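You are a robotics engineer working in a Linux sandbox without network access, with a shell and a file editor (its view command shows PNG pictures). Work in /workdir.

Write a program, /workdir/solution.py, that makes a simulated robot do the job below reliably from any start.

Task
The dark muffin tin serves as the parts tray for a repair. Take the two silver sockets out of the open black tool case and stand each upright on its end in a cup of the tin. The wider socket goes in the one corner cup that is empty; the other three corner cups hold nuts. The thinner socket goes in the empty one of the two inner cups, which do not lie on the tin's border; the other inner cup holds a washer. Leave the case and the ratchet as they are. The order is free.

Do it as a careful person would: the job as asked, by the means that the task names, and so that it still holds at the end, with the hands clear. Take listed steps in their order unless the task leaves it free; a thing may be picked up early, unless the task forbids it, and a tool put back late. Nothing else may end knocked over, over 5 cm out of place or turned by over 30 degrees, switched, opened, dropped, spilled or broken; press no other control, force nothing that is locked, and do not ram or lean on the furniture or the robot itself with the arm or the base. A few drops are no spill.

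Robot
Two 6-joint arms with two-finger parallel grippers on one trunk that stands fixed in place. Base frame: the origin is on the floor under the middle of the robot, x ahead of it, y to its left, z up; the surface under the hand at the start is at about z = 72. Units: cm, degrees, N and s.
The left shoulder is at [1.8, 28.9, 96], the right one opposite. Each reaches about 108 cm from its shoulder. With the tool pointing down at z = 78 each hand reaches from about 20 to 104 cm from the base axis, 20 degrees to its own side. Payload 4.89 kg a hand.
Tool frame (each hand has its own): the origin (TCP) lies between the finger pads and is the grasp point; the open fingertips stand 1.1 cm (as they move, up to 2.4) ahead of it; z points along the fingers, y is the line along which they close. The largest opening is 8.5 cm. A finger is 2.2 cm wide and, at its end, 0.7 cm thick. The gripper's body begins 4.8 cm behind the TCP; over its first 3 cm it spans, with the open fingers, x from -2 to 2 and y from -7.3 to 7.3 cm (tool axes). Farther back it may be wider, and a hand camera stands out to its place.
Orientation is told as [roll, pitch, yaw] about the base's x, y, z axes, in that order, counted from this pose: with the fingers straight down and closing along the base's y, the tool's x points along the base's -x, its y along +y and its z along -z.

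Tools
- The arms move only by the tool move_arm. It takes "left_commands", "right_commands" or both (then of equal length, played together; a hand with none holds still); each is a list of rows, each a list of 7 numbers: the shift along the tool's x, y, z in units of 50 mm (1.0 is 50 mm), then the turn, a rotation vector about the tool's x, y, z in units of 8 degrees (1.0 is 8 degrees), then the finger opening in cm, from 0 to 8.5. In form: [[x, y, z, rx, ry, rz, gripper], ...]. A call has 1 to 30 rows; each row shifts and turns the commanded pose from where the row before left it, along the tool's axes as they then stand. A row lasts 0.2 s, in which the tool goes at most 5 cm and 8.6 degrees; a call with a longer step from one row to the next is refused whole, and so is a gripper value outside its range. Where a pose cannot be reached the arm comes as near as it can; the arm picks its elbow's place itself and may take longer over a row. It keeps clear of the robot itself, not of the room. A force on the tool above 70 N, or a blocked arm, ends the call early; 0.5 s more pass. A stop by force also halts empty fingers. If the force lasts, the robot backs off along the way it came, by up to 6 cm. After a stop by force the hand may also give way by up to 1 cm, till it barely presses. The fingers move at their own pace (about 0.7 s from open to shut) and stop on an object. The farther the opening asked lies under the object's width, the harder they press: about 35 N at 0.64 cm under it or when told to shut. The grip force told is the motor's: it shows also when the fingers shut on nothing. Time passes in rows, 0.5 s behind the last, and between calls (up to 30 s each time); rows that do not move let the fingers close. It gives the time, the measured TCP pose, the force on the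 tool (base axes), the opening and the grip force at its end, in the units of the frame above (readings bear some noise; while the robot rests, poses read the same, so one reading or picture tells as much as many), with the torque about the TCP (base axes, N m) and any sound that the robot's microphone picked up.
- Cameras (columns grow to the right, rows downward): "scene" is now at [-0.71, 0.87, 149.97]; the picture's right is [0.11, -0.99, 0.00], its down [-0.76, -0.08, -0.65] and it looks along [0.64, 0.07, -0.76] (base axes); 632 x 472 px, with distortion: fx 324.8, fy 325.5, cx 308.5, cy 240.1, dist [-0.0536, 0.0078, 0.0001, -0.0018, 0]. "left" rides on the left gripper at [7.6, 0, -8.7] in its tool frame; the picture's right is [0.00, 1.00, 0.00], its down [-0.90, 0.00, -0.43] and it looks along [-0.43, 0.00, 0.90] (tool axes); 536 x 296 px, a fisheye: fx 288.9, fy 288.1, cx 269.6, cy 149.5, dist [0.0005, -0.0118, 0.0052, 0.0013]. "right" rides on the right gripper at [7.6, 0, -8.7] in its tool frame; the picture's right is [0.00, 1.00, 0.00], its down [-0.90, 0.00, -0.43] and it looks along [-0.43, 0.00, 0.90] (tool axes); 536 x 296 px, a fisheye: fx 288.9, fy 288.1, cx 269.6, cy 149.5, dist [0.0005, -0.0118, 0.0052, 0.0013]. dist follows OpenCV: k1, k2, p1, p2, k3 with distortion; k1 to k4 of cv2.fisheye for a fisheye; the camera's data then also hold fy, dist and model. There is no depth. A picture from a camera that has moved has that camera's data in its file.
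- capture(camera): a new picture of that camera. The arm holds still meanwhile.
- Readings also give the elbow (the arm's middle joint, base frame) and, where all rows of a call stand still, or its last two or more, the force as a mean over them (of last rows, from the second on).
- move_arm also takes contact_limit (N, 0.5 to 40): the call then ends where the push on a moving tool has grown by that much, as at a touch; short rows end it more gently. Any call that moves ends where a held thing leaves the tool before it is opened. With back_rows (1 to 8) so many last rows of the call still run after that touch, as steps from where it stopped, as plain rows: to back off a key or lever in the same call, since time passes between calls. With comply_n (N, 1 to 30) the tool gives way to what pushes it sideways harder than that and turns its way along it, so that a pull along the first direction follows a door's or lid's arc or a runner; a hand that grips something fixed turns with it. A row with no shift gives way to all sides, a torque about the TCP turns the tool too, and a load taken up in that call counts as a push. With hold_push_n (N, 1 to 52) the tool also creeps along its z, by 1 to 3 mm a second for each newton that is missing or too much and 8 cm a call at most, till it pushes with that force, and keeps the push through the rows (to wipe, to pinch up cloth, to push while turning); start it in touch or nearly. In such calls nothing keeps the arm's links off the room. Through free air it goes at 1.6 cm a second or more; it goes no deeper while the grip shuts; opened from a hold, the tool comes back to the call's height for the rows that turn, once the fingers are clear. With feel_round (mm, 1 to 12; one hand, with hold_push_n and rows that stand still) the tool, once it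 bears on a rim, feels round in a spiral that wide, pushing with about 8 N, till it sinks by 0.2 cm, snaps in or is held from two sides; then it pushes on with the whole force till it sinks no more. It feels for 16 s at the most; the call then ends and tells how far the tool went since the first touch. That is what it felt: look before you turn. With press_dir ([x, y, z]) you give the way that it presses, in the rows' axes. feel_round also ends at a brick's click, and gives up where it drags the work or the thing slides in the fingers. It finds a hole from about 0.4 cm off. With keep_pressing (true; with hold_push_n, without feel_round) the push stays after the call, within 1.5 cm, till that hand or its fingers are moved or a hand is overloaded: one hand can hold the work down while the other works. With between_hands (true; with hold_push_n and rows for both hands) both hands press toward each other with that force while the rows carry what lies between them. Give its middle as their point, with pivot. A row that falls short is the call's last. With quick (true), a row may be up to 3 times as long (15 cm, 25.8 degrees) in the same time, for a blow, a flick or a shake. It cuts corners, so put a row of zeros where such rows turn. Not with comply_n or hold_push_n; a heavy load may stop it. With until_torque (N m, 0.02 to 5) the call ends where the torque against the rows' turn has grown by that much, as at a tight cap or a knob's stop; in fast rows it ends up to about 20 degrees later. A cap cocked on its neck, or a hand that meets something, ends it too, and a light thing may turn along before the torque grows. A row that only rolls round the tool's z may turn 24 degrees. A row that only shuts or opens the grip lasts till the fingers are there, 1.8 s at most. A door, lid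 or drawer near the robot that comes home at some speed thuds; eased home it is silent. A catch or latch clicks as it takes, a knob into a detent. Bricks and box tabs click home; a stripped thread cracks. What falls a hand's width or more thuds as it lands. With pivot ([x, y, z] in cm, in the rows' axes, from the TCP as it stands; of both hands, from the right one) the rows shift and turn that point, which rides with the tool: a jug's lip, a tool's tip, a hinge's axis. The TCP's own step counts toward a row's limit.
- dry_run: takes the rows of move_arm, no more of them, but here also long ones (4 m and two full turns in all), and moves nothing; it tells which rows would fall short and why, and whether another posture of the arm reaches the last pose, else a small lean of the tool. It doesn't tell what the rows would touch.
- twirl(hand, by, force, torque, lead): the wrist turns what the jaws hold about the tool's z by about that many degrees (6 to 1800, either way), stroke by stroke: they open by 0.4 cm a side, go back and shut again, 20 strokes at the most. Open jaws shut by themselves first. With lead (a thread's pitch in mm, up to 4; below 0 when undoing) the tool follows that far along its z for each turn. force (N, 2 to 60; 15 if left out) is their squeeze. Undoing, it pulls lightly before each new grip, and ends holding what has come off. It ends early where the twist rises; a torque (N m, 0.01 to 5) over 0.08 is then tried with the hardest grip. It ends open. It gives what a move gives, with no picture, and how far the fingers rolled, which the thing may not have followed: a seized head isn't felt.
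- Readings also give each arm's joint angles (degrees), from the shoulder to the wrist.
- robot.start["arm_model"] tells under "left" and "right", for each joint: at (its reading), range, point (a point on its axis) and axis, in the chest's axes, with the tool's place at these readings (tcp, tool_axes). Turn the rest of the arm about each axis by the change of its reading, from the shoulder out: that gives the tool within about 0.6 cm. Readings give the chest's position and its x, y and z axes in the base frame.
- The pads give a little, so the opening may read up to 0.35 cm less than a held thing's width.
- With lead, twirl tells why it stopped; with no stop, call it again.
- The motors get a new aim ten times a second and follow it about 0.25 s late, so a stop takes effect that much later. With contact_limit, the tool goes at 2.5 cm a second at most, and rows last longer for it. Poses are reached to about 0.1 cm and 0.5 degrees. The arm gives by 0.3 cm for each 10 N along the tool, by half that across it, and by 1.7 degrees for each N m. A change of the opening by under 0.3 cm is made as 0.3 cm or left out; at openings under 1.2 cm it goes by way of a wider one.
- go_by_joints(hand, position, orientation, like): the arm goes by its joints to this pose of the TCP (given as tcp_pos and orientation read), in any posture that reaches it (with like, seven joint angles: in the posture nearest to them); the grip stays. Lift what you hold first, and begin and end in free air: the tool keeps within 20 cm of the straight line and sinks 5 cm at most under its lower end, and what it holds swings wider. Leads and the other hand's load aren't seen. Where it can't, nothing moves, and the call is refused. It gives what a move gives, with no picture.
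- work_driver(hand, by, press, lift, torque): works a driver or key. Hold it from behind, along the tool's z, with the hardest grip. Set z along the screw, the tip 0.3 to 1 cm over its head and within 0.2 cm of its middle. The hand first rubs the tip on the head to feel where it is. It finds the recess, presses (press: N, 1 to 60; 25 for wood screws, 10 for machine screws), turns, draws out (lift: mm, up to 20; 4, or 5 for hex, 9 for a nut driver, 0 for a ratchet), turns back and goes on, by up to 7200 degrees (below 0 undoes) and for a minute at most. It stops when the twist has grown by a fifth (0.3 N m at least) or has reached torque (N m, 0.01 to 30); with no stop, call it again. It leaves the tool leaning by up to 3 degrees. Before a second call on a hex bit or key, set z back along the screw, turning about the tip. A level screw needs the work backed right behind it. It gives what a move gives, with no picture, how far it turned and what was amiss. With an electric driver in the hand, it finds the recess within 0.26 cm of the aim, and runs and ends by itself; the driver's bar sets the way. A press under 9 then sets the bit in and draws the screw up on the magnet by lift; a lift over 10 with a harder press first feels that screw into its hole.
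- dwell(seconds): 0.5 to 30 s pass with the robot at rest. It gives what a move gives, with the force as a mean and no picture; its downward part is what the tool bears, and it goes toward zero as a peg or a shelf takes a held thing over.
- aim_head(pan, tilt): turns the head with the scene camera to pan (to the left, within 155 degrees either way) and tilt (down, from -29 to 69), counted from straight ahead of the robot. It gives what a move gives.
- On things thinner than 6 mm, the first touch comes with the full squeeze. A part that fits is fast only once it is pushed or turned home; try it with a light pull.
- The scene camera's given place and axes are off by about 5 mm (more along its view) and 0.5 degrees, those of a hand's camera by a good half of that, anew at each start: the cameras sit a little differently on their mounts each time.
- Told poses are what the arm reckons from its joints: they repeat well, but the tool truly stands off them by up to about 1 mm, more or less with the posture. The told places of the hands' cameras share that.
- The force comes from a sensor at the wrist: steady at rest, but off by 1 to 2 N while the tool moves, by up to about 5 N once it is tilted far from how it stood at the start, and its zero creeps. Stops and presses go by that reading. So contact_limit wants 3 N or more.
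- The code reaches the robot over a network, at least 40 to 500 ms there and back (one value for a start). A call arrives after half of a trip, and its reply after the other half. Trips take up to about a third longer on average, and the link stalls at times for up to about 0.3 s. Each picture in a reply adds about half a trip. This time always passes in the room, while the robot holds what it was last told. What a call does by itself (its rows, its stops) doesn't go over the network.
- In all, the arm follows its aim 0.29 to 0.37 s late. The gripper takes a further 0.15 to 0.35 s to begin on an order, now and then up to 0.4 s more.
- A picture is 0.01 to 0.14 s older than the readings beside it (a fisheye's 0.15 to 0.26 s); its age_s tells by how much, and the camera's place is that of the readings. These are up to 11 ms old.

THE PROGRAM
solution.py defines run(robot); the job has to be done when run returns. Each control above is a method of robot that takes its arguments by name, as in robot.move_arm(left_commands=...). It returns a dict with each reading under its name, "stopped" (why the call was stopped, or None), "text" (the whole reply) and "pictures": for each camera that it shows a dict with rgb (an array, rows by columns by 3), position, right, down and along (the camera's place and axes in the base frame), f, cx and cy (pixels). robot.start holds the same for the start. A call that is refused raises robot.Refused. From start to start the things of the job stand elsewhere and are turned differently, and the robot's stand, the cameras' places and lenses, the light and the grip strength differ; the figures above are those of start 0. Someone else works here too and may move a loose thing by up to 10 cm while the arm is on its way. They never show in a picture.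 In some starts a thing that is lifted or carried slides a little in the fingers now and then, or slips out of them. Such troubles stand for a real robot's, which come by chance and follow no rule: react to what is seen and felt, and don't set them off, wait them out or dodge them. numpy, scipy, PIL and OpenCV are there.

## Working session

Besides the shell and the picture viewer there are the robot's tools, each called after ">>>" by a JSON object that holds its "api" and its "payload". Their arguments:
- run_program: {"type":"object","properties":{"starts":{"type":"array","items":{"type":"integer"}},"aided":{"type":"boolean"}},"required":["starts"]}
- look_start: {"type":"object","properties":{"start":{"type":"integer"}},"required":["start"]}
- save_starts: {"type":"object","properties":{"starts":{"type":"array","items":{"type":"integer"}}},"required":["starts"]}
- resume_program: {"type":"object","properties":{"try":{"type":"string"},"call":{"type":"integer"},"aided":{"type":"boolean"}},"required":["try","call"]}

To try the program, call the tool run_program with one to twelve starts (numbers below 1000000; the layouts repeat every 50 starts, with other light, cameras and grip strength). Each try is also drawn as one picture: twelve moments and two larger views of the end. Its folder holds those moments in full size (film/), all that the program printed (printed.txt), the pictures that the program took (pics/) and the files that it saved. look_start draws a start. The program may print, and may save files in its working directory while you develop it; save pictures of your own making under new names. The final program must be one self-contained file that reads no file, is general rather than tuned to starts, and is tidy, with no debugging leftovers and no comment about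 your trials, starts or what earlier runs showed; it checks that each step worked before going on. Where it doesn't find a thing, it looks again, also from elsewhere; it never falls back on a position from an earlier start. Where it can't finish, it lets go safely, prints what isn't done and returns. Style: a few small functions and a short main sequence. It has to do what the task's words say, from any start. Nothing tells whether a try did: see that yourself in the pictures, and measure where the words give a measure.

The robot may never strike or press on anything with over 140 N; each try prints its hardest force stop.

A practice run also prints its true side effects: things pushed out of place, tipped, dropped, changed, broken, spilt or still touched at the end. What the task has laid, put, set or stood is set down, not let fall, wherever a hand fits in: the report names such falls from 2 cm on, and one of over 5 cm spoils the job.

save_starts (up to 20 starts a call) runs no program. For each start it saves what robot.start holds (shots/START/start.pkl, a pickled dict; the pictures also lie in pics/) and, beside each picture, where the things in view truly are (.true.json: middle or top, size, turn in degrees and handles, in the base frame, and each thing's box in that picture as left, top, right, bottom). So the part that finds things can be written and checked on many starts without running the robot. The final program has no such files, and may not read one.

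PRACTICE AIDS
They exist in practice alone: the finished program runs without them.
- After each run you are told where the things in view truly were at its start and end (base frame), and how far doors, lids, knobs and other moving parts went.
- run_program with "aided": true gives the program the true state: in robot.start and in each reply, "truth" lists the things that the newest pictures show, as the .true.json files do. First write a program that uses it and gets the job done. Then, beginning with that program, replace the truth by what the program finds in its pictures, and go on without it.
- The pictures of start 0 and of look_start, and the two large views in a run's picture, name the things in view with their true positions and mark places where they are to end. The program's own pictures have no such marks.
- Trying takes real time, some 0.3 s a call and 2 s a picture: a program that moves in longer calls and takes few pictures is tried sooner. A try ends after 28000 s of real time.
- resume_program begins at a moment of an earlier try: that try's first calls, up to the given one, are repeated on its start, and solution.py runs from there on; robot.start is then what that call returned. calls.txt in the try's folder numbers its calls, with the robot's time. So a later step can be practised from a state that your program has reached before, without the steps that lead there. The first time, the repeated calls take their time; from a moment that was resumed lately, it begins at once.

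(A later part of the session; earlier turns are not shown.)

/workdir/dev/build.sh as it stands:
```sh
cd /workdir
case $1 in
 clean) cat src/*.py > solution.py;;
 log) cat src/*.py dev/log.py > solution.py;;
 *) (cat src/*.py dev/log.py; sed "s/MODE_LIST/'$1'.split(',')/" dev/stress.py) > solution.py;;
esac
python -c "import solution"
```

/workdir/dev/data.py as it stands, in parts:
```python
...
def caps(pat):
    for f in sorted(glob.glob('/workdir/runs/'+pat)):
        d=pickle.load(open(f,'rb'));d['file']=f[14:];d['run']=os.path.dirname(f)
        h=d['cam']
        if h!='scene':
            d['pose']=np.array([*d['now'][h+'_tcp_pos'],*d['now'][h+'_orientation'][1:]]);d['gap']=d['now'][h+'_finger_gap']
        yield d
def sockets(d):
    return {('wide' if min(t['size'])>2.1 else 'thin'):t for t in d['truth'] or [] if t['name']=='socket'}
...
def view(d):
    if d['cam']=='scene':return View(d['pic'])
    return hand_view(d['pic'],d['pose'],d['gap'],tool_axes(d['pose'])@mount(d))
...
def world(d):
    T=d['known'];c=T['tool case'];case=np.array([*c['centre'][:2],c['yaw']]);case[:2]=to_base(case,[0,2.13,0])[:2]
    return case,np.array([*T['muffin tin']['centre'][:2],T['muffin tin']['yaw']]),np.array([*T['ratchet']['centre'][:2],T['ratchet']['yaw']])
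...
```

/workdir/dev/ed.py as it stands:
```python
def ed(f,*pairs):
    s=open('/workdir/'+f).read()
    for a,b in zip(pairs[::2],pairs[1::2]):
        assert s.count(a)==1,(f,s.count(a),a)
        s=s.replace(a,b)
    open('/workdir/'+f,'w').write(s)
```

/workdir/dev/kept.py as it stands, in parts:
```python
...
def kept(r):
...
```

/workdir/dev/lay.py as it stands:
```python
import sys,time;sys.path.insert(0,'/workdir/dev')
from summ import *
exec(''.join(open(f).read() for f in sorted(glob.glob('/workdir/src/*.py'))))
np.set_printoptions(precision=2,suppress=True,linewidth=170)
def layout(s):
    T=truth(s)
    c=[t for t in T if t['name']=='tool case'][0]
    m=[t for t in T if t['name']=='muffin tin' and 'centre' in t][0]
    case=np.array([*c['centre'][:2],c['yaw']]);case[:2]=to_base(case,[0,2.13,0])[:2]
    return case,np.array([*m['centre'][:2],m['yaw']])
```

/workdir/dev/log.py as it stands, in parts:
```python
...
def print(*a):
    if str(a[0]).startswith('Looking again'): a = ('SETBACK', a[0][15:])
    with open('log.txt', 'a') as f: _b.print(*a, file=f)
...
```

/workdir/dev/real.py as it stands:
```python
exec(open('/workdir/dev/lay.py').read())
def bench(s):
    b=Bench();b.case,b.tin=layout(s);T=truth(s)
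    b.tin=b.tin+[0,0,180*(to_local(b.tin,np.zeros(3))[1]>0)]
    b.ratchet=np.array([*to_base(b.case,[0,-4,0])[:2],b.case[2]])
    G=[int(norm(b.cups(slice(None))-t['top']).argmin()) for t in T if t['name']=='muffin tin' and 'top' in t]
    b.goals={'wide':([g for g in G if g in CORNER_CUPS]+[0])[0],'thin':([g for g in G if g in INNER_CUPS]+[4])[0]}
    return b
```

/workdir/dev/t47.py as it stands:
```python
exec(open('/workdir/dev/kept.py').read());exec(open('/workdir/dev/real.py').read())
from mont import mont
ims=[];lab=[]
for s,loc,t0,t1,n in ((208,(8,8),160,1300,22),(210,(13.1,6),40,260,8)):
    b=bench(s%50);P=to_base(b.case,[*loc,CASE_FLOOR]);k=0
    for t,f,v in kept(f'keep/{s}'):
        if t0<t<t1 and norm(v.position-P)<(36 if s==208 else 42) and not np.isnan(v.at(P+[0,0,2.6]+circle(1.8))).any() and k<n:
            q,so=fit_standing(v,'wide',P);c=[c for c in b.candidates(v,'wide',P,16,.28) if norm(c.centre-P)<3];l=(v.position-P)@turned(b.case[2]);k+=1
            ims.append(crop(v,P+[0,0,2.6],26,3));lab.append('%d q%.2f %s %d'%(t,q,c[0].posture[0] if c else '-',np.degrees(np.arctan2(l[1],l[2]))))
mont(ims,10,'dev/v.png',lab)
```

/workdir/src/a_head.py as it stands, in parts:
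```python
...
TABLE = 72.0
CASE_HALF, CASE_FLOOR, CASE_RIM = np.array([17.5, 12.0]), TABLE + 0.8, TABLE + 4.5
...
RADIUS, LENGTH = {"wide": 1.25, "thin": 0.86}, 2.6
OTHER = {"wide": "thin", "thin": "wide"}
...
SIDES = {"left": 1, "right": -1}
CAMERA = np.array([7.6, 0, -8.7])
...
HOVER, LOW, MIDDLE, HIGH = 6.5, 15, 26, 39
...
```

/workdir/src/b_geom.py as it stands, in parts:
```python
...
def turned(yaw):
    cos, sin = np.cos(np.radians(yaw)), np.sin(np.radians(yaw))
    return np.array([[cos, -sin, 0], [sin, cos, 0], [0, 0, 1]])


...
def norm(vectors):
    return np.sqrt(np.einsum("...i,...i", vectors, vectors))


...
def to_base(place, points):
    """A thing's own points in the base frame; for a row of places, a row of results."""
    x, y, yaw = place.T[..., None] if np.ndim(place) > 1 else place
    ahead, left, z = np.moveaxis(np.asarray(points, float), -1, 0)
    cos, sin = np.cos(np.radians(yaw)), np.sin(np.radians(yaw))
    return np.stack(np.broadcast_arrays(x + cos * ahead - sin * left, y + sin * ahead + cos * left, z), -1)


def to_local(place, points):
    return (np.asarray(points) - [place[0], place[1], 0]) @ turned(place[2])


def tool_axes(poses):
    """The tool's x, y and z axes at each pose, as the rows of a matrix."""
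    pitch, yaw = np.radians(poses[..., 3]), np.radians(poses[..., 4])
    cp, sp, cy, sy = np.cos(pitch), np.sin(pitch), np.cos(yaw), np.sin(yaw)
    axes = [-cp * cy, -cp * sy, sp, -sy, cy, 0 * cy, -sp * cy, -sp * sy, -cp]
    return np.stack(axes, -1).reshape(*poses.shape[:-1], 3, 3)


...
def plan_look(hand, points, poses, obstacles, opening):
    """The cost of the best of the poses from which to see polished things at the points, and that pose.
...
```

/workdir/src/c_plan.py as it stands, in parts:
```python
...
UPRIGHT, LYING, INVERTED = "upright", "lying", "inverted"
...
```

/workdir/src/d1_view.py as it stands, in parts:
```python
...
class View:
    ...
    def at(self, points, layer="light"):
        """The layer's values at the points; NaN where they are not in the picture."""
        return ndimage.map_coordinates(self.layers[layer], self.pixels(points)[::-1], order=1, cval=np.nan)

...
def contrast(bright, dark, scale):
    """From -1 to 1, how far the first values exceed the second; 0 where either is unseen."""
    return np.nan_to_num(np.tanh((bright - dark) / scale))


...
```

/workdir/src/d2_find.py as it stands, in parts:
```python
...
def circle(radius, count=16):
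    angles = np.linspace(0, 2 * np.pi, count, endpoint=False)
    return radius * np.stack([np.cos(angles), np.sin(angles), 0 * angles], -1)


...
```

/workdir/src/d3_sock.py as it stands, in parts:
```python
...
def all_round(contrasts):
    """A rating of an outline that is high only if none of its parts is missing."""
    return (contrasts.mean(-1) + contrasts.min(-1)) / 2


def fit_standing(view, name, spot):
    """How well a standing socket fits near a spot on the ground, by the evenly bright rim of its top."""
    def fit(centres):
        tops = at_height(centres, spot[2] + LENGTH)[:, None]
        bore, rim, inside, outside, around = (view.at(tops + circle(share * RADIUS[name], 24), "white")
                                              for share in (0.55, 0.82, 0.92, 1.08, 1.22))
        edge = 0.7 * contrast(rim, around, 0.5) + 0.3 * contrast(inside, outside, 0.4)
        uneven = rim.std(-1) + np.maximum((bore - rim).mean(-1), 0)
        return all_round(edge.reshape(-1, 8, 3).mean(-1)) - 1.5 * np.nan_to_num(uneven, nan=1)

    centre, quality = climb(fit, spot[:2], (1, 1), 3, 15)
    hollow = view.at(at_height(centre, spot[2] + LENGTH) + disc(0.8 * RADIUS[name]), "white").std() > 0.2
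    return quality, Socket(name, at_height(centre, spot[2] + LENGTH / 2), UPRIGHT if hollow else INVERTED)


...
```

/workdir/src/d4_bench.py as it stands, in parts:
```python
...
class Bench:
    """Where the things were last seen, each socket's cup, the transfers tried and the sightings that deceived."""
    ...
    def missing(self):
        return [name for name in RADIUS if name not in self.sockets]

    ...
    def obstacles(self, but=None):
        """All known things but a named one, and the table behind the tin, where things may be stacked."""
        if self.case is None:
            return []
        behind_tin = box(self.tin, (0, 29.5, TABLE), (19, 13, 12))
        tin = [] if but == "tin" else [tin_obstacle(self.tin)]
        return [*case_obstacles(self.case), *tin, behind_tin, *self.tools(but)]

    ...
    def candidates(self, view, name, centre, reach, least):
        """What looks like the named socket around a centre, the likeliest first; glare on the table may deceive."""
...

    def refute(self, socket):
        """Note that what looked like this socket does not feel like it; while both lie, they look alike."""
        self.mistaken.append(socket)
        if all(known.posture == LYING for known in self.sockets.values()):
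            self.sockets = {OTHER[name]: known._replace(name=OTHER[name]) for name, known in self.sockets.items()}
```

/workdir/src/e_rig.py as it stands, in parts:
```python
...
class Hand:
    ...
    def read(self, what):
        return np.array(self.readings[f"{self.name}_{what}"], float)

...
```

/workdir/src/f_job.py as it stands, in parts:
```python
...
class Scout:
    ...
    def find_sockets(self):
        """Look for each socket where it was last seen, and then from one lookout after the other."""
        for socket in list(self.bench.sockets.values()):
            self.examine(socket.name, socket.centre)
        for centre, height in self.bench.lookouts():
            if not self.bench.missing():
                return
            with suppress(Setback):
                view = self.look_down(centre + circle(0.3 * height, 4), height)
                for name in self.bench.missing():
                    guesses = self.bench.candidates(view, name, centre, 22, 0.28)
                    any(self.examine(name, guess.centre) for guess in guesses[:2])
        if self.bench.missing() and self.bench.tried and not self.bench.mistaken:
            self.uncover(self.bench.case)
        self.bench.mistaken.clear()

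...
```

View /workdir/dev/v.png

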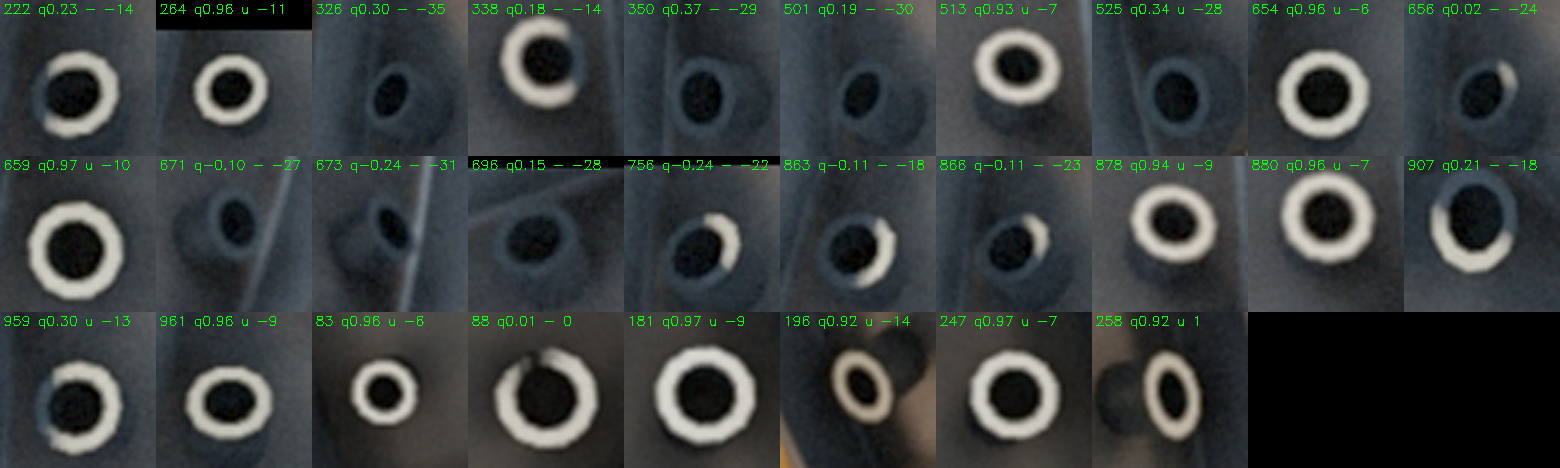

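```bash
cd /workdir; cat > dev/t48.py <<'E'
exec(open('/workdir/dev/kept.py').read());exec(open('/workdir/dev/real.py').read())
b=bench(8);P=to_base(b.case,[8,8,CASE_FLOOR+1.3]);print(P)
for t,f,v in kept('keep/208'):
    if 205<t<280 or 505<t<530 or 640<t<700:
        aim=v.position+v.axes[2]*(74-v.position[2])/v.axes[2][2];print(int(t),f[4],'z%.0f'%v.position[2],to_local(b.case,aim)[:2].round(0),end=' | ')
print();rng=np.random.default_rng(1)
for k in range(6):
    sp=rng.uniform([-0.7,-0.7,0.88,-15,-100],[0.4,0.7,1.12,35,100],(800,5))*[LOW,LOW,LOW,1,1]+[*P[:2],TABLE,0,0]
    c,p,h=min(((*plan_look(h,[P+[0,0,1]],sp,b.obstacles(),8.5),h) for h in SIDES),key=first)
    l=(p[:3]+CAMERA@tool_axes(p)-P)@turned(b.case[2]);print('%.1f'%c,h,p.round(0),'%.0f'%np.degrees(np.arctan2(l[1],l[2])),end=' | ')
E
python dev/t48.py; cat dev/t18.py dev/t20.py
```

```text
[99.79  1.85 74.1 ]
211 r z123 [ 48. -14.] | 222 l z98 [3. 2.] | 225 l z99 [-10.  -1.] | 228 l z109 [-15.  -8.] | 230 l z100 [-21. -12.] | 242 r z112 [15. -0.] | 245 r z99 [23.  6.] | 248 r z111 [34. -9.] | 251 r z110 [50. -7.] | 264 l z105 [-5.  0.] | 272 l z109 [  1. -18.] | 276 l z109 [ 28. -33.] | 513 r z99 [17.  5.] | 525 l z99 [ 9. -7.] | 642 l z96 [-17.   2.] | 645 l z98 [-17.  -7.] | 647 l z99 [-23.   1.] | 650 l z100 [-19.  -6.] | 654 l z99 [5. 6.] | 656 l z99 [-2. -5.] | 659 l z98 [11.  4.] | 671 r z100 [18. -7.] | 673 r z98 [29. -7.] | 685 l z97 [ 25. -21.] | 696 r z97 [10. -4.] | 
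2.5 right [ 93.  -8.  88.  31. -99.] -12 | 2.8 left [96. 10. 86. 30. 91.] -11 | 2.5 right [ 95.  -5.  88.  34. -94.] -9 | 9.6 right [ 92.  -5.  88.  27. -93.] -18 | 8.5 right [ 92.  -5.  88.  35. -98.] -16 | 5.3 right [ 93.  -1.  89.  33. -95.] -14 | exec(open('dev/data.py').read())
# recall of candidates in close views
import multiprocessing as mp
def one(f):
    d=next(caps(f[14:]));out=[]
    if d['cam']=='scene' or d['pose'][2]>93 or len(d['known'])<5 or not d['truth']:return out
    v=view(d);b=Bench();b.case,b.tin,b.ratchet=world(d);b.goals={'wide':0,'thin':4}
    for n,t in sockets(d).items():
        c=np.array(t['centre']);s=v.position-c
        if t['tilt']<10 or norm(s[:2])/s[2]>.6 or np.isnan(v.at(c+circle(2.5))).any():continue
        t0=time.time();F=[S for S in b.candidates(v,n,c,16,.45) if norm(S.centre-c)<1.5];dt=time.time()-t0
        g=np.nan_to_num(ground(b.case,b.tin,n,c),nan=CUP_FLOOR);q=fit_socket(v,n,at_height(c,g),True)
        out.append((d['file'],n,bool(F),round(float(q[0]),2),b.is_other_thing(v,q[1]),t['tilt'],dt,to_local(b.case,c)[:2].round(1),c[2]))
    return out
if __name__=='__main__':
    fs=sorted(f for p in sys.argv[1:] for f in glob.glob('/workdir/runs/'+p) if 'examine' in f or 'lookpast' in f)
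    fs=[f for f in fs if not('019_start100' in f or '019_start121' in f or '019_start111' in f) or int(f.split('cap_')[1][:3])<40]
    R=sum(mp.Pool(2).map(one,fs,8),[]);M=[r for r in R if not r[2]];print(len(R),'missed',len(M),'time %.2f'%np.mean([r[6] for r in R]))
    for r in M:print(r[0][:20],*r[1:6],*r[7:])
exec(open('dev/data.py').read())
# phantoms in close views
import multiprocessing as mp
def crop(d,v,c):
    u,x=v.pixels(c);k=int(900/norm(v.position-c));im=cv2.getRectSubPix(d['pic']['rgb'],(2*k,2*k),(u,x))
    return cv2.resize((255*(im/255)**.6).astype(np.uint8),(130,130),interpolation=cv2.INTER_CUBIC)
def one(f):
    d=next(caps(f[14:]));out=[]
    if d['cam']=='scene' or d['pose'][2]>93 or len(d['known'])<5 or not d['truth']:return out
    v=view(d);b=Bench();b.case,b.tin,b.ratchet=world(d);b.goals={'wide':0,'thin':4};al=v.axes[2];mid=v.position+al*(73-v.position[2])/al[2]
    Q={};real=fit_socket
    def spy(*a):
        q,S=real(*a);Q[id(S)]=(q,S);return q,S
    globals()['fit_socket']=spy
    for n in RADIUS:
        for S in b.candidates(v,n,mid,16,.45):
            if min(norm(S.centre-d['known'][k]['centre']) for k in RADIUS if k in d['known'])>2.5:
                out.append((Q[id(S)][0],S.posture[0]+n[0]+' %.0f'%S.centre[2],crop(d,v,S.centre)))
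    globals()['fit_socket']=real
    return out+[None]
if __name__=='__main__':
    fs=sorted(f for p in sys.argv[2:] for f in glob.glob('/workdir/runs/'+p) if 'examine' in f or 'lookpast' in f)[::int(sys.argv[1])]
    R=sum(mp.Pool(2).map(one,fs,8),[]);P=sorted([r for r in R if r],key=lambda r:-r[0]);print(len(R)-len(P),'views',len(P),'phantoms')
    P=P[:48];mont([p[2] for p in P],12,'dev/v.png',['%.2f %s'%p[:2] for p in P])
```

```bash
cd /workdir; cat > dev/t49.py <<'E'
exec(open('dev/data.py').read())
import multiprocessing as mp, collections
def one(f):
    d=next(caps(f[14:]));out=[]
    if d['cam']=='scene' or d['pose'][2]>93 or len(d['known'])<5 or not d['truth']:return out
    v=view(d);b=Bench();b.case,b.tin,b.ratchet=world(d);b.goals={'wide':0,'thin':4};T=sockets(d)
    for n,t in T.items():
        c=np.array(t['centre']);s=v.position-c
        if norm(s[:2])/s[2]>.7 or np.isnan(v.at(c+circle(2.5))).any():continue
        C=b.candidates(v,n,c,16,.45);F=[S for S in C if norm(S.centre-c)<1.5]
        true='u' if t['tilt']<15 else 'i' if t['tilt']>165 else 'l'
        out.append(true+'>'+(F[0].posture[0]+('!' if norm(F[0].centre-c)>.6 else '') if F else '-'))
        for S in C:
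            D={k:norm(S.centre-d['known'][k]['centre']) for k in RADIUS if k in d['known']}
            if min(D.values())>2.5:out.append('phantom '+S.posture[0])
            elif D[n]>2.5 and S.posture!=LYING:out.append('wrong name')
    return out
if __name__=='__main__':
    fs=sorted(f for p in sys.argv[1:] for f in glob.glob('/workdir/runs/'+p) if 'examine' in f or 'lookpast' in f)
    print(sorted(collections.Counter(sum(mp.Pool(2).map(one,fs,8),[])).items()))
E
time python dev/t49.py '02[0156]*/cap*' '016*/cap*' '03[045]*/cap*'
python - <<'E'
import sys; sys.path.insert(0,'dev')
from ed import ed
ed('src/d3_sock.py','''    """How well a standing socket fits near a spot on the ground, by the evenly bright rim of its top."""
''','''    """How well a standing socket fits near a spot on the ground, by the evenly bright rim of its top.

    A part of the rim may mirror something dark, so half a rim around a black bore counts too.
    """
''','''        return all_round(edge.reshape(-1, 8, 3).mean(-1)) - 1.5 * np.nan_to_num(uneven, nan=1)

''','''        by_halves = rating(np.minimum(edge, contrast(rim, bore, 0.7))[:, halves], rim[:, halves].std(-1))
        return np.maximum(rating(edge, uneven), 0.65 * by_halves.max(-1))

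    halves = (np.arange(0, 24, 2)[:, None] + np.arange(12)) % 24
''','''    def fit(centres):
        tops =''','''    def rating(edge, uneven):
        return all_round(edge.reshape(*edge.shape[:-1], -1, 3).mean(-1)) - 1.5 * np.nan_to_num(uneven, nan=1)

    def fit(centres):
        tops =''')
E
sh dev/build.sh clean; time python dev/t49.py '02[0156]*/cap*' '016*/cap*' '03[045]*/cap*'; sed -i 's/^mont(ims,10.*/print(" | ".join(lab))/' dev/t47.py; python dev/t47.py
```

```text
[('i>-', 5), ('i>i', 26), ('i>l', 2), ('l>-', 30), ('l>l', 305), ('l>l!', 4), ('phantom l', 10), ('u>-', 53), ('u>l', 2), ('u>u', 466)]
[('i>-', 5), ('i>i', 26), ('i>l', 2), ('l>-', 30), ('l>l', 305), ('l>l!', 4), ('phantom l', 10), ('u>-', 41), ('u>l', 1), ('u>u', 479)]
222 q0.63 u -14 | 264 q0.96 u -11 | 326 q0.30 - -35 | 338 q0.62 u -14 | 350 q0.40 - -29 | 501 q0.19 - -30 | 513 q0.93 u -7 | 525 q0.40 u -28 | 654 q0.96 u -6 | 656 q0.23 - -24 | 659 q0.97 u -10 | 671 q0.33 - -27 | 673 q0.19 - -31 | 696 q0.32 - -28 | 756 q0.22 - -22 | 863 q0.36 u -18 | 866 q0.22 - -23 | 878 q0.94 u -9 | 880 q0.96 u -7 | 907 q0.50 u -18 | 959 q0.63 u -13 | 961 q0.96 u -9 | 83 q0.96 u -6 | 88 q0.64 u 0 | 181 q0.97 u -9 | 196 q0.92 u -14 | 247 q0.97 u -7 | 258 q0.92 u 1
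real	2m24.567s
user	4m36.188s
sys	0m1.793s

real	2m29.783s
user	4m50.137s
sys	0m1.554s
```

```bash
cd /workdir; python - <<'E'
import sys; sys.path.insert(0,'dev')
from ed import ed
ed('src/f_job.py','''                for name in self.bench.missing():
                    guesses = self.bench.candidates(view, name, centre, 22, 0.28)
''','''                self.bench.check_names(view, centre)
                for name in self.bench.missing():
                    guesses = self.bench.candidates(view, name, centre, 22, 0.28)
''')
ed('src/d4_bench.py','''    def refute(self, socket):
        """Note that what looked like this socket does not feel like it; while both lie, they look alike."""
        self.mistaken.append(socket)
        if all(known.posture == LYING for known in self.sockets.values()):
            self.sockets = {OTHER[name]: known._replace(name=OTHER[name]) for name, known in self.sockets.items()}
''','''    def swap_names(self):
        """Take lying sockets, which look alike, for one another."""
        if all(known.posture == LYING for known in self.sockets.values()):
            self.sockets = {OTHER[name]: known._replace(name=OTHER[name]) for name, known in self.sockets.items()}

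    def check_names(self, view, centre):
        """A lying socket is misnamed if the view shows one of that name standing elsewhere."""
        if any(seen.posture != LYING and norm(seen.centre - known.centre) > 2
               for known in self.sockets.values() for seen in self.candidates(view, known.name, centre, 22, 0.55)):
            self.swap_names()

    def refute(self, socket):
        """Note that what looked like this socket does not feel like it."""
        self.mistaken.append(socket)
        self.swap_names()
''')
E
sh dev/build.sh clean; awk 'length>120' src/*.py; cat > dev/t50.py <<'E'
exec(open('/workdir/dev/kept.py').read());exec(open('/workdir/dev/real.py').read())
b=bench(8);W=to_base(b.case,[13.1,6,74.1])
for t,f,v in kept('keep/208'):
    if 220<t<224:
        C=b.candidates(v,'wide',W,16,.45);print([(s.posture,to_local(b.case,s.centre).round(0)) for s in C]);L=[s for s in C if s.posture==LYING][0]
    if 260<t<266 or 510<t<515:
        for n in RADIUS:
            b.sockets={n:L._replace(name=n)};b.check_names(v,to_base(b.case,[0,0,76]));print(int(t),n,'->',list(b.sockets),end=' | ')
E
python dev/t50.py
```

```text
[('upright', array([ 8.,  8., 74.])), ('lying', array([-2.,  3., 74.]))]
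264 wide -> ['thin'] | 264 thin -> ['thin'] | 513 wide -> ['thin'] | 513 thin -> ['thin'] | 
```

```bash
cd /workdir; sh dev/build.sh clean; cp solution.py dev/clean_037.py; wc -l solution.py
```

```text
1161 solution.py
```

>>> {"api": "run_program", "payload": {"starts": [212,213,214,215,216,217,218,219,220,221,222,223]}}

```text
start 212: the program ran to its end; ended at 2560 s after 910 calls; force stops 0; side effects: none; picture: runs/037_start212/film.png
truly, at the start (base frame, cm): socket middle [64.3, 12.1, 74.1], turned 179.0 degrees; muffin tin top [61.7, -12.0, 72.4], turned -90.0 degrees; socket middle [83.3, 11.7, 74.1], turned 179.0 degrees; muffin tin top [70.0, -20.0, 72.4], turned -90.0 degrees; tool case middle [77.6, 19.9, 74.2], turned 179.0 degrees; ratchet middle [77.6, 21.8, 74.4], turned 179.0 degrees; tool case lid middle [77.1, 2.5, 88.3], turned to 100.0 degrees (shut 0.0, open 100.0); nut middle [61.7, -36.0, 72.8], turned -90.0 degrees; muffin tin middle [70.0, -24.0, 73.6], turned -90.0 degrees; washer middle [70.0, -28.0, 72.5], turned -90.0 degrees; nut middle [78.3, -36.0, 72.8], turned -90.0 degrees; nut middle [78.3, -12.0, 72.8], turned -90.0 degrees; charging cable middle [83.7, 48.7, 72.3]; printer cable middle [67.7, 59.3, 72.3]
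truly, at the end (base frame, cm): socket middle [61.3, -15.0, 73.7], turned 74.0 degrees; muffin tin top [61.6, -15.2, 72.4], turned -90.0 degrees; socket middle [69.9, -23.2, 73.7], turned 103.0 degrees; muffin tin top [69.9, -23.2, 72.4], turned -90.0 degrees; tool case middle [77.5, 19.9, 74.2], turned 179.0 degrees; ratchet middle [77.6, 21.8, 74.4], turned 179.0 degrees
truly, parts that move: tool case lid turns from 0 (shut) to 100 (open) degrees: 100 at the start, 100 to 100 on the way, 100 at the end; test page button slides from 0 (shut) to 2 (open) mm: -0 at the start, -0 to -0 on the way, -0 at the end; scanner lid turns from 0 (shut) to 80 (open) degrees: -0 at the start, -0 to -0 on the way, -0 at the end; paper tray slides from 0 (shut) to 225 (open) mm: 0 at the start, 0 to 0 on the way, 0 at the end; copy button slides from 0 (shut) to 2 (open) mm: -0 at the start, -0 to -0 on the way, -0 at the end; printer power button slides from 0 (shut) to 2 (open) mm: -0 at the start, -0 to -0 on the way, -0 at the end
Looking again: the left hand did not arrive (stopped in row 8 (left hand): the held thing left the tool; the commanded pose is now the measured one).
Looking again: the left hand did not arrive (stopped in row 10 (left hand): the held thing left the tool; the commanded pose is now the measured one).
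Looking again: the left hand did not arrive (stopped in row 13 (left hand): the held thing left the tool; the commanded pose is now the measured one).
Looking again: the thin socket has slipped.
Looking again: the tin had to be drawn aside.
Looking again: the thin socket has slipped.
Looking again: the thin socket is not seen to stand in its cup.
Looking again: the thin socket is not seen to stand in its cup.
Looking again: the thin socket is not seen to stand in its cup.
Looking again: the thin socket is not seen to stand in its cup.
Looking again: the thin socket is not seen to stand in its cup.
Looking again: the thin socket is not seen to stand in its cup.
Looking again: the thin socket is not seen to stand in its cup.
Looking again: the thin socket is not seen to stand in its cup.
Looking again: the thin socket is not seen to stand in its cup.
Looking again: the thin socket is not seen to stand in its cup.
The wide socket stands in its cup.
The thin socket stands in its cup.

start 213: the program ran to its end; ended at 267 s after 95 calls; force stops 0; side effects: none; picture: runs/037_start213/film.png
truly, at the start (base frame, cm): socket middle [84.7, 16.5, 74.1], turned -34.0 degrees; muffin tin top [61.7, -12.0, 72.4], turned -90.0 degrees; socket middle [68.9, 27.1, 74.1], turned -34.0 degrees; muffin tin top [70.0, -20.0, 72.4], turned -90.0 degrees; tool case middle [69.3, 17.0, 74.2], turned -34.0 degrees; ratchet middle [68.3, 15.5, 74.4], turned -34.0 degrees; muffin tin middle [70.0, -24.0, 73.6], turned -90.0 degrees; nut middle [61.7, -36.0, 72.8], turned -90.0 degrees; washer middle [70.0, -28.0, 72.5], turned -90.0 degrees; tool case lid middle [79.0, 31.5, 88.3], turned to 100.0 degrees (shut 0.0, open 100.0); nut middle [78.3, -36.0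, 72.8], turned -90.0 degrees; printer cable middle [67.7, 59.3, 72.3]; poker set box middle [100.0, -25.5, 81.6], turned -88.0 degrees; photo frames box middle [100.0, -25.5, 77.1], turned -92.0 degrees
truly, at the end (base frame, cm): socket middle [61.6, -12.0, 73.7], turned -27.0 degrees; muffin tin top [61.6, -12.0, 72.4], turned -90.0 degrees; socket middle [70.0, -20.1, 73.7], turned -33.0 degrees; muffin tin top [69.9, -20.0, 72.4], turned -90.0 degrees; tool case middle [69.3, 17.0, 74.2], turned -34.0 degrees; ratchet middle [68.3, 15.5, 74.4], turned -34.0 degrees
truly, parts that move: tool case lid turns from 0 (shut) to 100 (open) degrees: 100 at the start, 100 to 100 on the way, 100 at the end; test page button slides from 0 (shut) to 2 (open) mm: -0 at the start, -0 to -0 on the way, -0 at the end
Looking again: the wide socket is not in the fingers.
The wide socket stands in its cup.
The thin socket stands in its cup.

start 214: the program ran to its end; ended at 205 s after 73 calls; force stops 0; side effects: none; picture: runs/037_start214/film.png
truly, at the start (base frame, cm): socket middle [76.5, 4.9, 74.1], turned -171.0 degrees; muffin tin top [63.4, -2.6, 72.4], turned -135.0 degrees; socket middle [95.3, 8.0, 74.1], turned -171.0 degrees; muffin tin top [63.6, -14.1, 72.4], turned -135.0 degrees; tool case middle [88.1, 15.1, 74.2], turned -171.0 degrees; ratchet middle [87.8, 16.9, 74.4], turned -171.0 degrees; poker set box middle [81.0, -39.2, 81.6], turned -133.0 degrees; muffin tin middle [60.8, -17.0, 73.6], turned -135.0 degrees; photo frames box middle [81.0, -39.2, 77.1], turned -137.0 degrees; nut middle [75.2, -14.4, 72.8], turned -135.0 degrees; nut middle [58.2, -31.3, 72.8], turned -135.0 degrees; washer middle [58.0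, -19.8, 72.5], turned -135.0 degrees; shelf kit box middle [81.0, -39.2, 73.7], turned -134.0 degrees; tool case lid middle [90.9, -2.2, 88.3], turned to 100.0 degrees (shut 0.0, open 100.0); nut middle [46.4, -19.6, 72.8], turned -135.0 degrees
truly, at the end (base frame, cm): socket middle [63.2, -2.4, 73.7], turned -120.0 degrees; muffin tin top [63.3, -2.5, 72.4], turned -135.0 degrees; socket middle [63.4, -14.3, 73.7], turned 137.0 degrees; muffin tin top [63.6, -14.1, 72.4], turned -135.0 degrees; tool case middle [88.1, 15.1, 74.2], turned -171.0 degrees; ratchet middle [87.8, 16.9, 74.4], turned -171.0 degrees; lease page middle [55.5, -60.4, 72.0], its own corners [[52.1, -43.1, 72.0], [37.9, -59.4, 72.0], [59.0, -77.7, 72.1], [73.1, -61.4, 72.1]], 100% lying open
truly, parts that move: tool case lid turns from 0 (shut) to 100 (open) degrees: 100 at the start, 100 to 100 on the way, 100 at the end; test page button slides from 0 (shut) to 2 (open) mm: -0 at the start, -0 to -0 on the way, -0 at the end
The wide socket stands in its cup.
The thin socket stands in its cup.

start 215: the program ran to its end; ended at 300 s after 97 calls; force stops 0; side effects: none; picture: runs/037_start215/film.png
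truly, at the start (base frame, cm): muffin tin top [71.7, -17.0, 72.4], turned -90.0 degrees; socket middle [81.1, 7.0, 74.1], turned 94.0 degrees; muffin tin top [80.0, -25.0, 72.4], turned -90.0 degrees; tool case middle [88.7, 13.5, 74.2], turned 94.0 degrees; ratchet middle [90.6, 13.7, 74.4], turned 94.0 degrees; tool case lid middle [71.3, 12.2, 88.3], turned to 100.0 degrees (shut 0.0, open 100.0); muffin tin middle [80.0, -29.0, 73.6], turned -90.0 degrees; washer middle [80.0, -33.0, 72.5], turned -90.0 degrees; nut middle [71.7, -41.0, 72.8], turned -90.0 degrees; nut middle [88.3, -41.0, 72.8], turned -90.0 degrees; nut middle [88.3, -17.0, 72.8], turned -90.0 degrees; poker set box middle [110.0, -30.5, 81.6], turned -88.0 degrees; printer cable middle [77.7, 54.3, 72.3]; photo frames box middle [110.0, -30.5, 77.1], turned -92.0 degrees; shelf kit box middle [110.0, -30.5, 73.7], turned -89.0 degrees
truly, at the end (base frame, cm): socket middle [71.5, -16.9, 73.7], turned -100.0 degrees; muffin tin top [71.7, -16.9, 72.4], turned -90.0 degrees; socket middle [80.0, -24.8, 73.7], turned 95.0 degrees; muffin tin top [80.0, -24.9, 72.4], turned -90.0 degrees; tool case middle [88.7, 13.5, 74.2], turned 94.0 degrees; ratchet middle [90.6, 13.7, 74.4], turned 94.0 degrees
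truly, parts that move: tool case lid turns from 0 (shut) to 100 (open) degrees: 100 at the start, 100 to 100 on the way, 100 at the end; test page button slides from 0 (shut) to 2 (open) mm: -0 at the start, -0 to -0 on the way, -0 at the end; paper tray slides from 0 (shut) to 225 (open) mm: 0 at the start, 0 to 0 on the way, 0 at the end; copy button slides from 0 (shut) to 2 (open) mm: -0 at the start, -0 to -0 on the way, -0 at the end; scanner lid turns from 0 (shut) to 80 (open) degrees: -0 at the start, -0 to -0 on the way, -0 at the end
Looking again: the wide socket is not in the fingers.
The wide socket stands in its cup.
The thin socket stands in its cup.

start 216: the program ran to its end; ended at 305 s after 106 calls; force stops 0; side effects: none; picture: runs/037_start216/film.png
truly, at the start (base frame, cm): muffin tin top [66.7, -22.0, 72.4], turned -90.0 degrees; socket middle [76.6, 2.4, 74.1], turned 85.0 degrees; muffin tin top [75.0, -30.0, 72.4], turned -90.0 degrees; tool case middle [85.2, 7.5, 74.2], turned 85.0 degrees; ratchet middle [87.1, 7.3, 74.4], turned 85.0 degrees; tool case lid middle [67.9, 9.2, 88.3], turned to 100.0 degrees (shut 0.0, open 100.0); muffin tin middle [75.0, -34.0, 73.6], turned -90.0 degrees; washer middle [75.0, -38.0, 72.5], turned -90.0 degrees; nut middle [66.7, -46.0, 72.8], turned -90.0 degrees; nut middle [83.3, -22.0, 72.8], turned -90.0 degrees; printer cable middle [72.7, 49.3, 72.3]; charging cable middle [88.7, 38.7, 72.3]; test page button middle [97.8, 47.0, 86.5], slid to -0.0 (shut 0.0, open 0.2); poker set box middle [105.0, -35.5, 81.6], turned -88.0 degrees
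truly, at the end (base frame, cm): socket middle [66.5, -21.8, 73.7], turned 144.0 degrees; muffin tin top [66.7, -22.0, 72.4], turned -90.0 degrees; socket middle [74.9, -29.9, 73.7], turned 84.0 degrees; muffin tin top [75.0, -30.0, 72.4], turned -90.0 degrees; tool case middle [85.2, 7.5, 74.2], turned 85.0 degrees; ratchet middle [87.1, 7.3, 74.4], turned 85.0 degrees
truly, parts that move: tool case lid turns from 0 (shut) to 100 (open) degrees: 100 at the start, 100 to 100 on the way, 100 at the end; test page button slides from 0 (shut) to 2 (open) mm: -0 at the start, -0 to -0 on the way, -0 at the end; paper tray slides from 0 (shut) to 225 (open) mm: 0 at the start, 0 to 0 on the way, 0 at the end; copy button slides from 0 (shut) to 2 (open) mm: -0 at the start, -0 to -0 on the way, -0 at the end; scanner lid turns from 0 (shut) to 80 (open) degrees: -0 at the start, -0 to -0 on the way, -0 at the end
Looking again: the wide socket is not in the fingers.
The wide socket stands in its cup.
The thin socket stands in its cup.

start 217: the program ran to its end; ended at 486 s after 164 calls; force stops 0; side effects: none; picture: runs/037_start217/film.png
truly, at the start (base frame, cm): socket middle [99.5, 6.5, 74.1], turned -51.0 degrees; muffin tin top [63.4, -2.6, 72.4], turned -135.0 degrees; socket middle [87.6, 21.3, 74.1], turned -51.0 degrees; muffin tin top [63.6, -14.1, 72.4], turned -135.0 degrees; tool case middle [85.0, 11.6, 74.2], turned -51.0 degrees; ratchet middle [83.5, 10.4, 74.4], turned -51.0 degrees; poker set box middle [81.0, -39.2, 81.6], turned -133.0 degrees; nut middle [58.2, -31.3, 72.8], turned -135.0 degrees; muffin tin middle [60.8, -17.0, 73.6], turned -135.0 degrees; photo frames box middle [81.0, -39.2, 77.1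], turned -137.0 degrees; washer middle [58.0, -19.8, 72.5], turned -135.0 degrees; nut middle [75.2, -14.4, 72.8], turned -135.0 degrees; shelf kit box middle [81.0, -39.2, 73.7], turned -134.0 degrees; nut middle [46.4, -19.6, 72.8], turned -135.0 degrees; tool case lid middle [98.6, 22.5, 88.3], turned to 100.0 degrees (shut 0.0, open 100.0); lease page middle [55.5, -60.5, 72.0], its own corners [[52.1, -43.2, 72.0], [37.9, -59.5, 72.0], [59.0, -77.8, 72.1], [73.1, -61.5, 72.1]], 100% lying open
truly, at the end (base frame, cm): socket middle [63.3, -2.7, 73.7], turned -42.0 degrees; muffin tin top [63.4, -2.6, 72.4], turned -135.0 degrees; socket middle [63.6, -14.0, 73.7], turned -52.0 degrees; muffin tin top [63.6, -14.1, 72.4], turned -135.0 degrees; tool case middle [85.0, 11.6, 74.2], turned -51.0 degrees; ratchet middle [83.5, 10.4, 74.4], turned -51.0 degrees; lease page middle [55.5, -60.5, 72.0], its own corners [[52.1, -43.2, 72.0], [37.9, -59.5, 72.0], [59.0, -77.8, 72.1], [73.1, -61.5, 72.1]], 100% lying open
truly, parts that move: tool case lid turns from 0 (shut) to 100 (open) degrees: 100 at the start, 100 to 100 on the way, 100 at the end; test page button slides from 0 (shut) to 2 (open) mm: -0 at the start, -0 to -0 on the way, -0 at the end
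Looking again: the wide socket is not in the fingers.
Looking again: the wide socket is not seen to stand in its cup.
The wide socket stands in its cup.
The thin socket stands in its cup.

start 218: the program ran to its end; ended at 696 s after 246 calls; force stops 0; side effects: none; picture: runs/037_start218/film.png
truly, at the start (base frame, cm): socket middle [66.0, 11.9, 74.1], turned 178.0 degrees; muffin tin top [66.7, -12.0, 72.4], turned -90.0 degrees; socket middle [84.9, 11.4, 74.1], turned 178.0 degrees; muffin tin top [75.0, -20.0, 72.4], turned -90.0 degrees; tool case middle [79.3, 19.7, 74.2], turned 178.0 degrees; ratchet middle [79.3, 21.6, 74.4], turned 178.0 degrees; tool case lid middle [78.8, 2.3, 88.3], turned to 100.0 degrees (shut 0.0, open 100.0); nut middle [66.7, -36.0, 72.8], turned -90.0 degrees; washer middle [75.0, -28.0, 72.5], turned -90.0 degrees; muffin tin middle [75.0, -24.0, 73.6], turned -90.0 degrees; nut middle [83.3, -36.0, 72.8], turned -90.0 degrees; charging cable middle [88.7, 48.7, 72.3]; printer cable middle [72.7, 59.3, 72.3]; nut middle [83.3, -12.0, 72.8], turned -90.0 degrees; test page button middle [97.8, 57.0, 86.5], slid to -0.0 (shut 0.0, open 0.2); poker set box middle [105.0, -25.5, 81.6], turned -88.0 degrees
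truly, at the end (base frame, cm): socket middle [66.6, -12.0, 73.7], turned -76.0 degrees; muffin tin top [66.7, -12.0, 72.4], turned -90.0 degrees; socket middle [75.1, -20.0, 73.7], turned -138.0 degrees; muffin tin top [75.0, -20.0, 72.4], turned -90.0 degrees; tool case middle [79.3, 19.7, 74.2], turned 178.0 degrees; ratchet middle [79.3, 21.6, 74.4], turned 178.0 degrees
truly, parts that move: tool case lid turns from 0 (shut) to 100 (open) degrees: 100 at the start, 100 to 100 on the way, 100 at the end; test page button slides from 0 (shut) to 2 (open) mm: -0 at the start, -0 to -0 on the way, -0 at the end
Looking again: the left hand did not arrive (stopped in row 16 (left hand): the held thing left the tool; the commanded pose is now the measured one).
Looking again: the left hand did not arrive (stopped in row 4 (left hand): the held thing left the tool; the commanded pose is now the measured one).
Looking again: the thin socket is not in the fingers.
Looking again: the left hand did not arrive (stopped in row 9 (left hand): the held thing left the tool; the commanded pose is now the measured one).
Looking again: the thin socket has slipped.
Looking again: the thin socket has slipped.
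Looking again: the left hand did not arrive (stopped in row 22 (left hand): the held thing left the tool; the commanded pose is now the measured one).
The wide socket stands in its cup.
The thin socket stands in its cup.

start 219: the program ran to its end; ended at 703 s after 241 calls; force stops 0; side effects: none; picture: runs/037_start219/film.png
truly, at the start (base frame, cm): socket middle [86.2, 28.1, 74.1], turned 24.0 degrees; muffin tin top [71.7, -12.0, 72.4], turned -90.0 degrees; socket middle [68.9, 20.2, 74.1], turned 24.0 degrees; muffin tin top [80.0, -20.0, 72.4], turned -90.0 degrees; tool case middle [77.7, 15.2, 74.2], turned 24.0 degrees; ratchet middle [78.5, 13.5, 74.4], turned 24.0 degrees; tool case lid middle [70.5, 31.1, 88.3], turned to 100.0 degrees (shut 0.0, open 100.0); nut middle [71.7, -36.0, 72.8], turned -90.0 degrees; muffin tin middle [80.0, -24.0, 73.6], turned -90.0 degrees; washer middle [80.0, -28.0, 72.5], turned -90.0 degrees; nut middle [88.3, -36.0, 72.8], turned -90.0 degrees; nut middle [88.3, -12.0, 72.8], turned -90.0 degrees
truly, at the end (base frame, cm): socket middle [71.7, -12.2, 73.7], turned 63.0 degrees; muffin tin top [71.7, -12.1, 72.4], turned -90.0 degrees; socket middle [80.0, -20.1, 73.7], turned 33.0 degrees; muffin tin top [80.0, -20.1, 72.4], turned -90.0 degrees; tool case middle [77.7, 15.2, 74.2], turned 24.0 degrees; ratchet middle [78.5, 13.6, 74.4], turned 25.0 degrees; tool case lid middle [70.5, 31.1, 88.3], turned to 100.0 degrees (shut 0.0, open 100.0)
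truly, parts that move: tool case lid turns from 0 (shut) to 100 (open) degrees: 100 at the start, 100 to 100 on the way, 100 at the end; test page button slides from 0 (shut) to 2 (open) mm: -0 at the start, -0 to -0 on the way, -0 at the end; paper tray slides from 0 (shut) to 225 (open) mm: 0 at the start, 0 to 0 on the way, 0 at the end
Looking again: the wide socket has slipped.
Looking again: the thin socket has slipped.
Looking again: the right hand did not arrive (stopped in row 7 (right hand): the held thing left the tool; the commanded pose is now the measured one).
The wide socket stands in its cup.
The thin socket stands in its cup.

start 220: the program ran to its end; ended at 202 s after 71 calls; force stops 0; side effects: none; picture: runs/037_start220/film.png
truly, at the start (base frame, cm): socket middle [82.5, 4.3, 74.1], turned -102.0 degrees; muffin tin top [61.7, -12.0, 72.4], turned -90.0 degrees; socket middle [86.5, 22.9, 74.1], turned -102.0 degrees; muffin tin top [70.0, -20.0, 72.4], turned -90.0 degrees; tool case middle [77.3, 18.8, 74.2], turned -102.0 degrees; ratchet middle [75.5, 19.2, 74.4], turned -102.0 degrees; muffin tin middle [70.0, -24.0, 73.6], turned -90.0 degrees; washer middle [70.0, -28.0, 72.5], turned -90.0 degrees; nut middle [78.3, -36.0, 72.8], turned -90.0 degrees; nut middle [61.7, -36.0, 72.8], turned -90.0 degrees; poker set box middle [100.0, -25.5, 81.6], turned -88.0 degrees; nut middle [78.3, -12.0, 72.8], turned -90.0 degrees; tool case lid middle [94.4, 15.1, 88.3], turned to 100.0 degrees (shut 0.0, open 100.0); photo frames box middle [100.0, -25.5, 77.1], turned -92.0 degrees; shelf kit box middle [100.0, -25.5, 73.7], turned -89.0 degrees; charging cable middle [83.7, 48.7, 72.3]
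truly, at the end (base frame, cm): socket middle [61.6, -12.0, 73.7], turned -121.0 degrees; muffin tin top [61.6, -12.0, 72.4], turned -90.0 degrees; socket middle [70.1, -20.0, 73.7], turned -101.0 degrees; muffin tin top [70.0, -20.0, 72.4], turned -90.0 degrees; tool case middle [77.3, 18.8, 74.2], turned -102.0 degrees; ratchet middle [75.5, 19.2, 74.4], turned -102.0 degrees
truly, parts that move: tool case lid turns from 0 (shut) to 100 (open) degrees: 100 at the start, 100 to 100 on the way, 100 at the end; test page button slides from 0 (shut) to 2 (open) mm: -0 at the start, -0 to -0 on the way, -0 at the end; paper tray slides from 0 (shut) to 225 (open) mm: 0 at the start, 0 to 0 on the way, 0 at the end; scanner lid turns from 0 (shut) to 80 (open) degrees: -0 at the start, -0 to -0 on the way, -0 at the end
The wide socket stands in its cup.
The thin socket stands in its cup.

start 221: the program ran to its end; ended at 348 s after 112 calls; force stops 0; side effects: none; picture: runs/037_start221/film.png
truly, at the start (base frame, cm): socket middle [70.3, 0.9, 74.1], turned -163.0 degrees; muffin tin top [66.7, -17.0, 72.4], turned -90.0 degrees; socket middle [88.5, 6.5, 74.1], turned -163.0 degrees; muffin tin top [75.0, -25.0, 72.4], turned -90.0 degrees; tool case middle [80.5, 12.5, 74.2], turned -163.0 degrees; ratchet middle [79.9, 14.3, 74.4], turned -163.0 degrees; nut middle [66.7, -41.0, 72.8], turned -90.0 degrees; muffin tin middle [75.0, -29.0, 73.6], turned -90.0 degrees; washer middle [75.0, -33.0, 72.5], turned -90.0 degrees; nut middle [83.3, -41.0, 72.8], turned -90.0 degrees; tool case lid middle [85.5, -4.2, 88.3], turned to 100.0 degrees (shut 0.0, open 100.0)
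truly, at the end (base frame, cm): socket middle [66.4, -17.2, 73.7], turned -32.0 degrees; muffin tin top [66.6, -17.1, 72.4], turned -90.0 degrees; socket middle [74.9, -25.1, 73.7], turned -153.0 degrees; muffin tin top [75.0, -25.1, 72.4], turned -90.0 degrees; tool case middle [80.5, 12.5, 74.2], turned -163.0 degrees; ratchet middle [79.9, 14.3, 74.4], turned -163.0 degrees
truly, parts that move: tool case lid turns from 0 (shut) to 100 (open) degrees: 100 at the start, 100 to 100 on the way, 100 at the end; test page button slides from 0 (shut) to 2 (open) mm: -0 at the start, -0 to -0 on the way, -0 at the end
Looking again: the thin socket is not in the fingers.
Looking again: the thin socket is not as it was seen before.
The wide socket stands in its cup.
The thin socket stands in its cup.

start 222: the program ran to its end; ended at 236 s after 78 calls; force stops 0; side effects: none; picture: runs/037_start222/film.png
truly, at the start (base frame, cm): socket middle [76.2, -0.1, 74.1], turned -105.0 degrees; muffin tin top [61.7, -17.0, 72.4], turned -90.0 degrees; socket middle [81.0, 18.3, 74.1], turned -105.0 degrees; muffin tin top [70.0, -25.0, 72.4], turned -90.0 degrees; tool case middle [71.6, 14.6, 74.2], turned -105.0 degrees; ratchet middle [69.8, 15.1, 74.4], turned -105.0 degrees; tool case lid middle [88.5, 10.2, 88.3], turned to 100.0 degrees (shut 0.0, open 100.0); nut middle [61.7, -41.0, 72.8], turned -90.0 degrees; muffin tin middle [70.0, -29.0, 73.6], turned -90.0 degrees; washer middle [70.0, -33.0, 72.5], turned -90.0 degrees; nut middle [78.3, -41.0, 72.8], turned -90.0 degrees; charging cable middle [83.7, 43.7, 72.3]; nut middle [78.3, -17.0, 72.8], turned -90.0 degrees; test page button middle [92.8, 52.0, 86.5], slid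 to -0.0 (shut 0.0, open 0.2); printer cable middle [67.7, 54.3, 72.3]
truly, at the end (base frame, cm): socket middle [61.9, -17.0, 73.7], turned -105.0 degrees; muffin tin top [61.8, -17.0, 72.4], turned -90.0 degrees; socket middle [70.0, -25.1, 73.7], turned -118.0 degrees; muffin tin top [70.1, -25.0, 72.4], turned -90.0 degrees; tool case middle [71.6, 14.6, 74.2], turned -105.0 degrees; ratchet middle [69.8, 15.1, 74.4], turned -105.0 degrees
truly, parts that move: tool case lid turns from 0 (shut) to 100 (open) degrees: 100 at the start, 100 to 100 on the way, 100 at the end; test page button slides from 0 (shut) to 2 (open) mm: -0 at the start, -0 to -0 on the way, -0 at the end; paper tray slides from 0 (shut) to 225 (open) mm: 0 at the start, 0 to 0 on the way, 0 at the end; scanner lid turns from 0 (shut) to 80 (open) degrees: -0 at the start, -0 to -0 on the way, -0 at the end
The wide socket stands in its cup.
The thin socket stands in its cup.

start 223: the program ran to its end; ended at 243 s after 79 calls; force stops 0; side effects: none; picture: runs/037_start223/film.png
truly, at the start (base frame, cm): socket middle [83.2, 27.8, 74.1], turned 53.0 degrees; muffin tin top [71.7, -17.0, 72.4], turned -90.0 degrees; socket middle [71.7, 12.7, 74.1], turned 53.0 degrees; muffin tin top [80.0, -25.0, 72.4], turned -90.0 degrees; tool case middle [81.7, 12.5, 74.2], turned 53.0 degrees; ratchet middle [83.2, 11.4, 74.4], turned 53.0 degrees; tool case lid middle [67.9, 23.1, 88.3], turned to 100.0 degrees (shut 0.0, open 100.0); muffin tin middle [80.0, -29.0, 73.6], turned -90.0 degrees; nut middle [71.7, -41.0, 72.8], turned -90.0 degrees; washer middle [80.0, -33.0, 72.5], turned -90.0 degrees; nut middle [88.3, -17.0, 72.8], turned -90.0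 degrees
truly, at the end (base frame, cm): socket middle [71.8, -17.1, 73.7], turned -111.0 degrees; muffin tin top [71.7, -17.1, 72.4], turned -90.0 degrees; socket middle [80.0, -25.1, 73.7], turned 54.0 degrees; muffin tin top [80.0, -25.1, 72.4], turned -90.0 degrees; tool case middle [81.7, 12.5, 74.2], turned 53.0 degrees; ratchet middle [83.2, 11.4, 74.4], turned 53.0 degrees
truly, parts that move: tool case lid turns from 0 (shut) to 100 (open) degrees: 100 at the start, 100 to 100 on the way, 100 at the end; test page button slides from 0 (shut) to 2 (open) mm: -0 at the start, -0 to -0 on the way, -0 at the end; paper tray slides from 0 (shut) to 225 (open) mm: 0 at the start, 0 to 0 on the way, 0 at the end; scanner lid turns from 0 (shut) to 80 (open) degrees: -0 at the start, -0 to -0 on the way, -0 at the end; copy button slides from 0 (shut) to 2 (open) mm: -0 at the start, -0 to -0 on the way, -0 at the end
The wide socket stands in its cup.
The thin socket stands in its cup.
```

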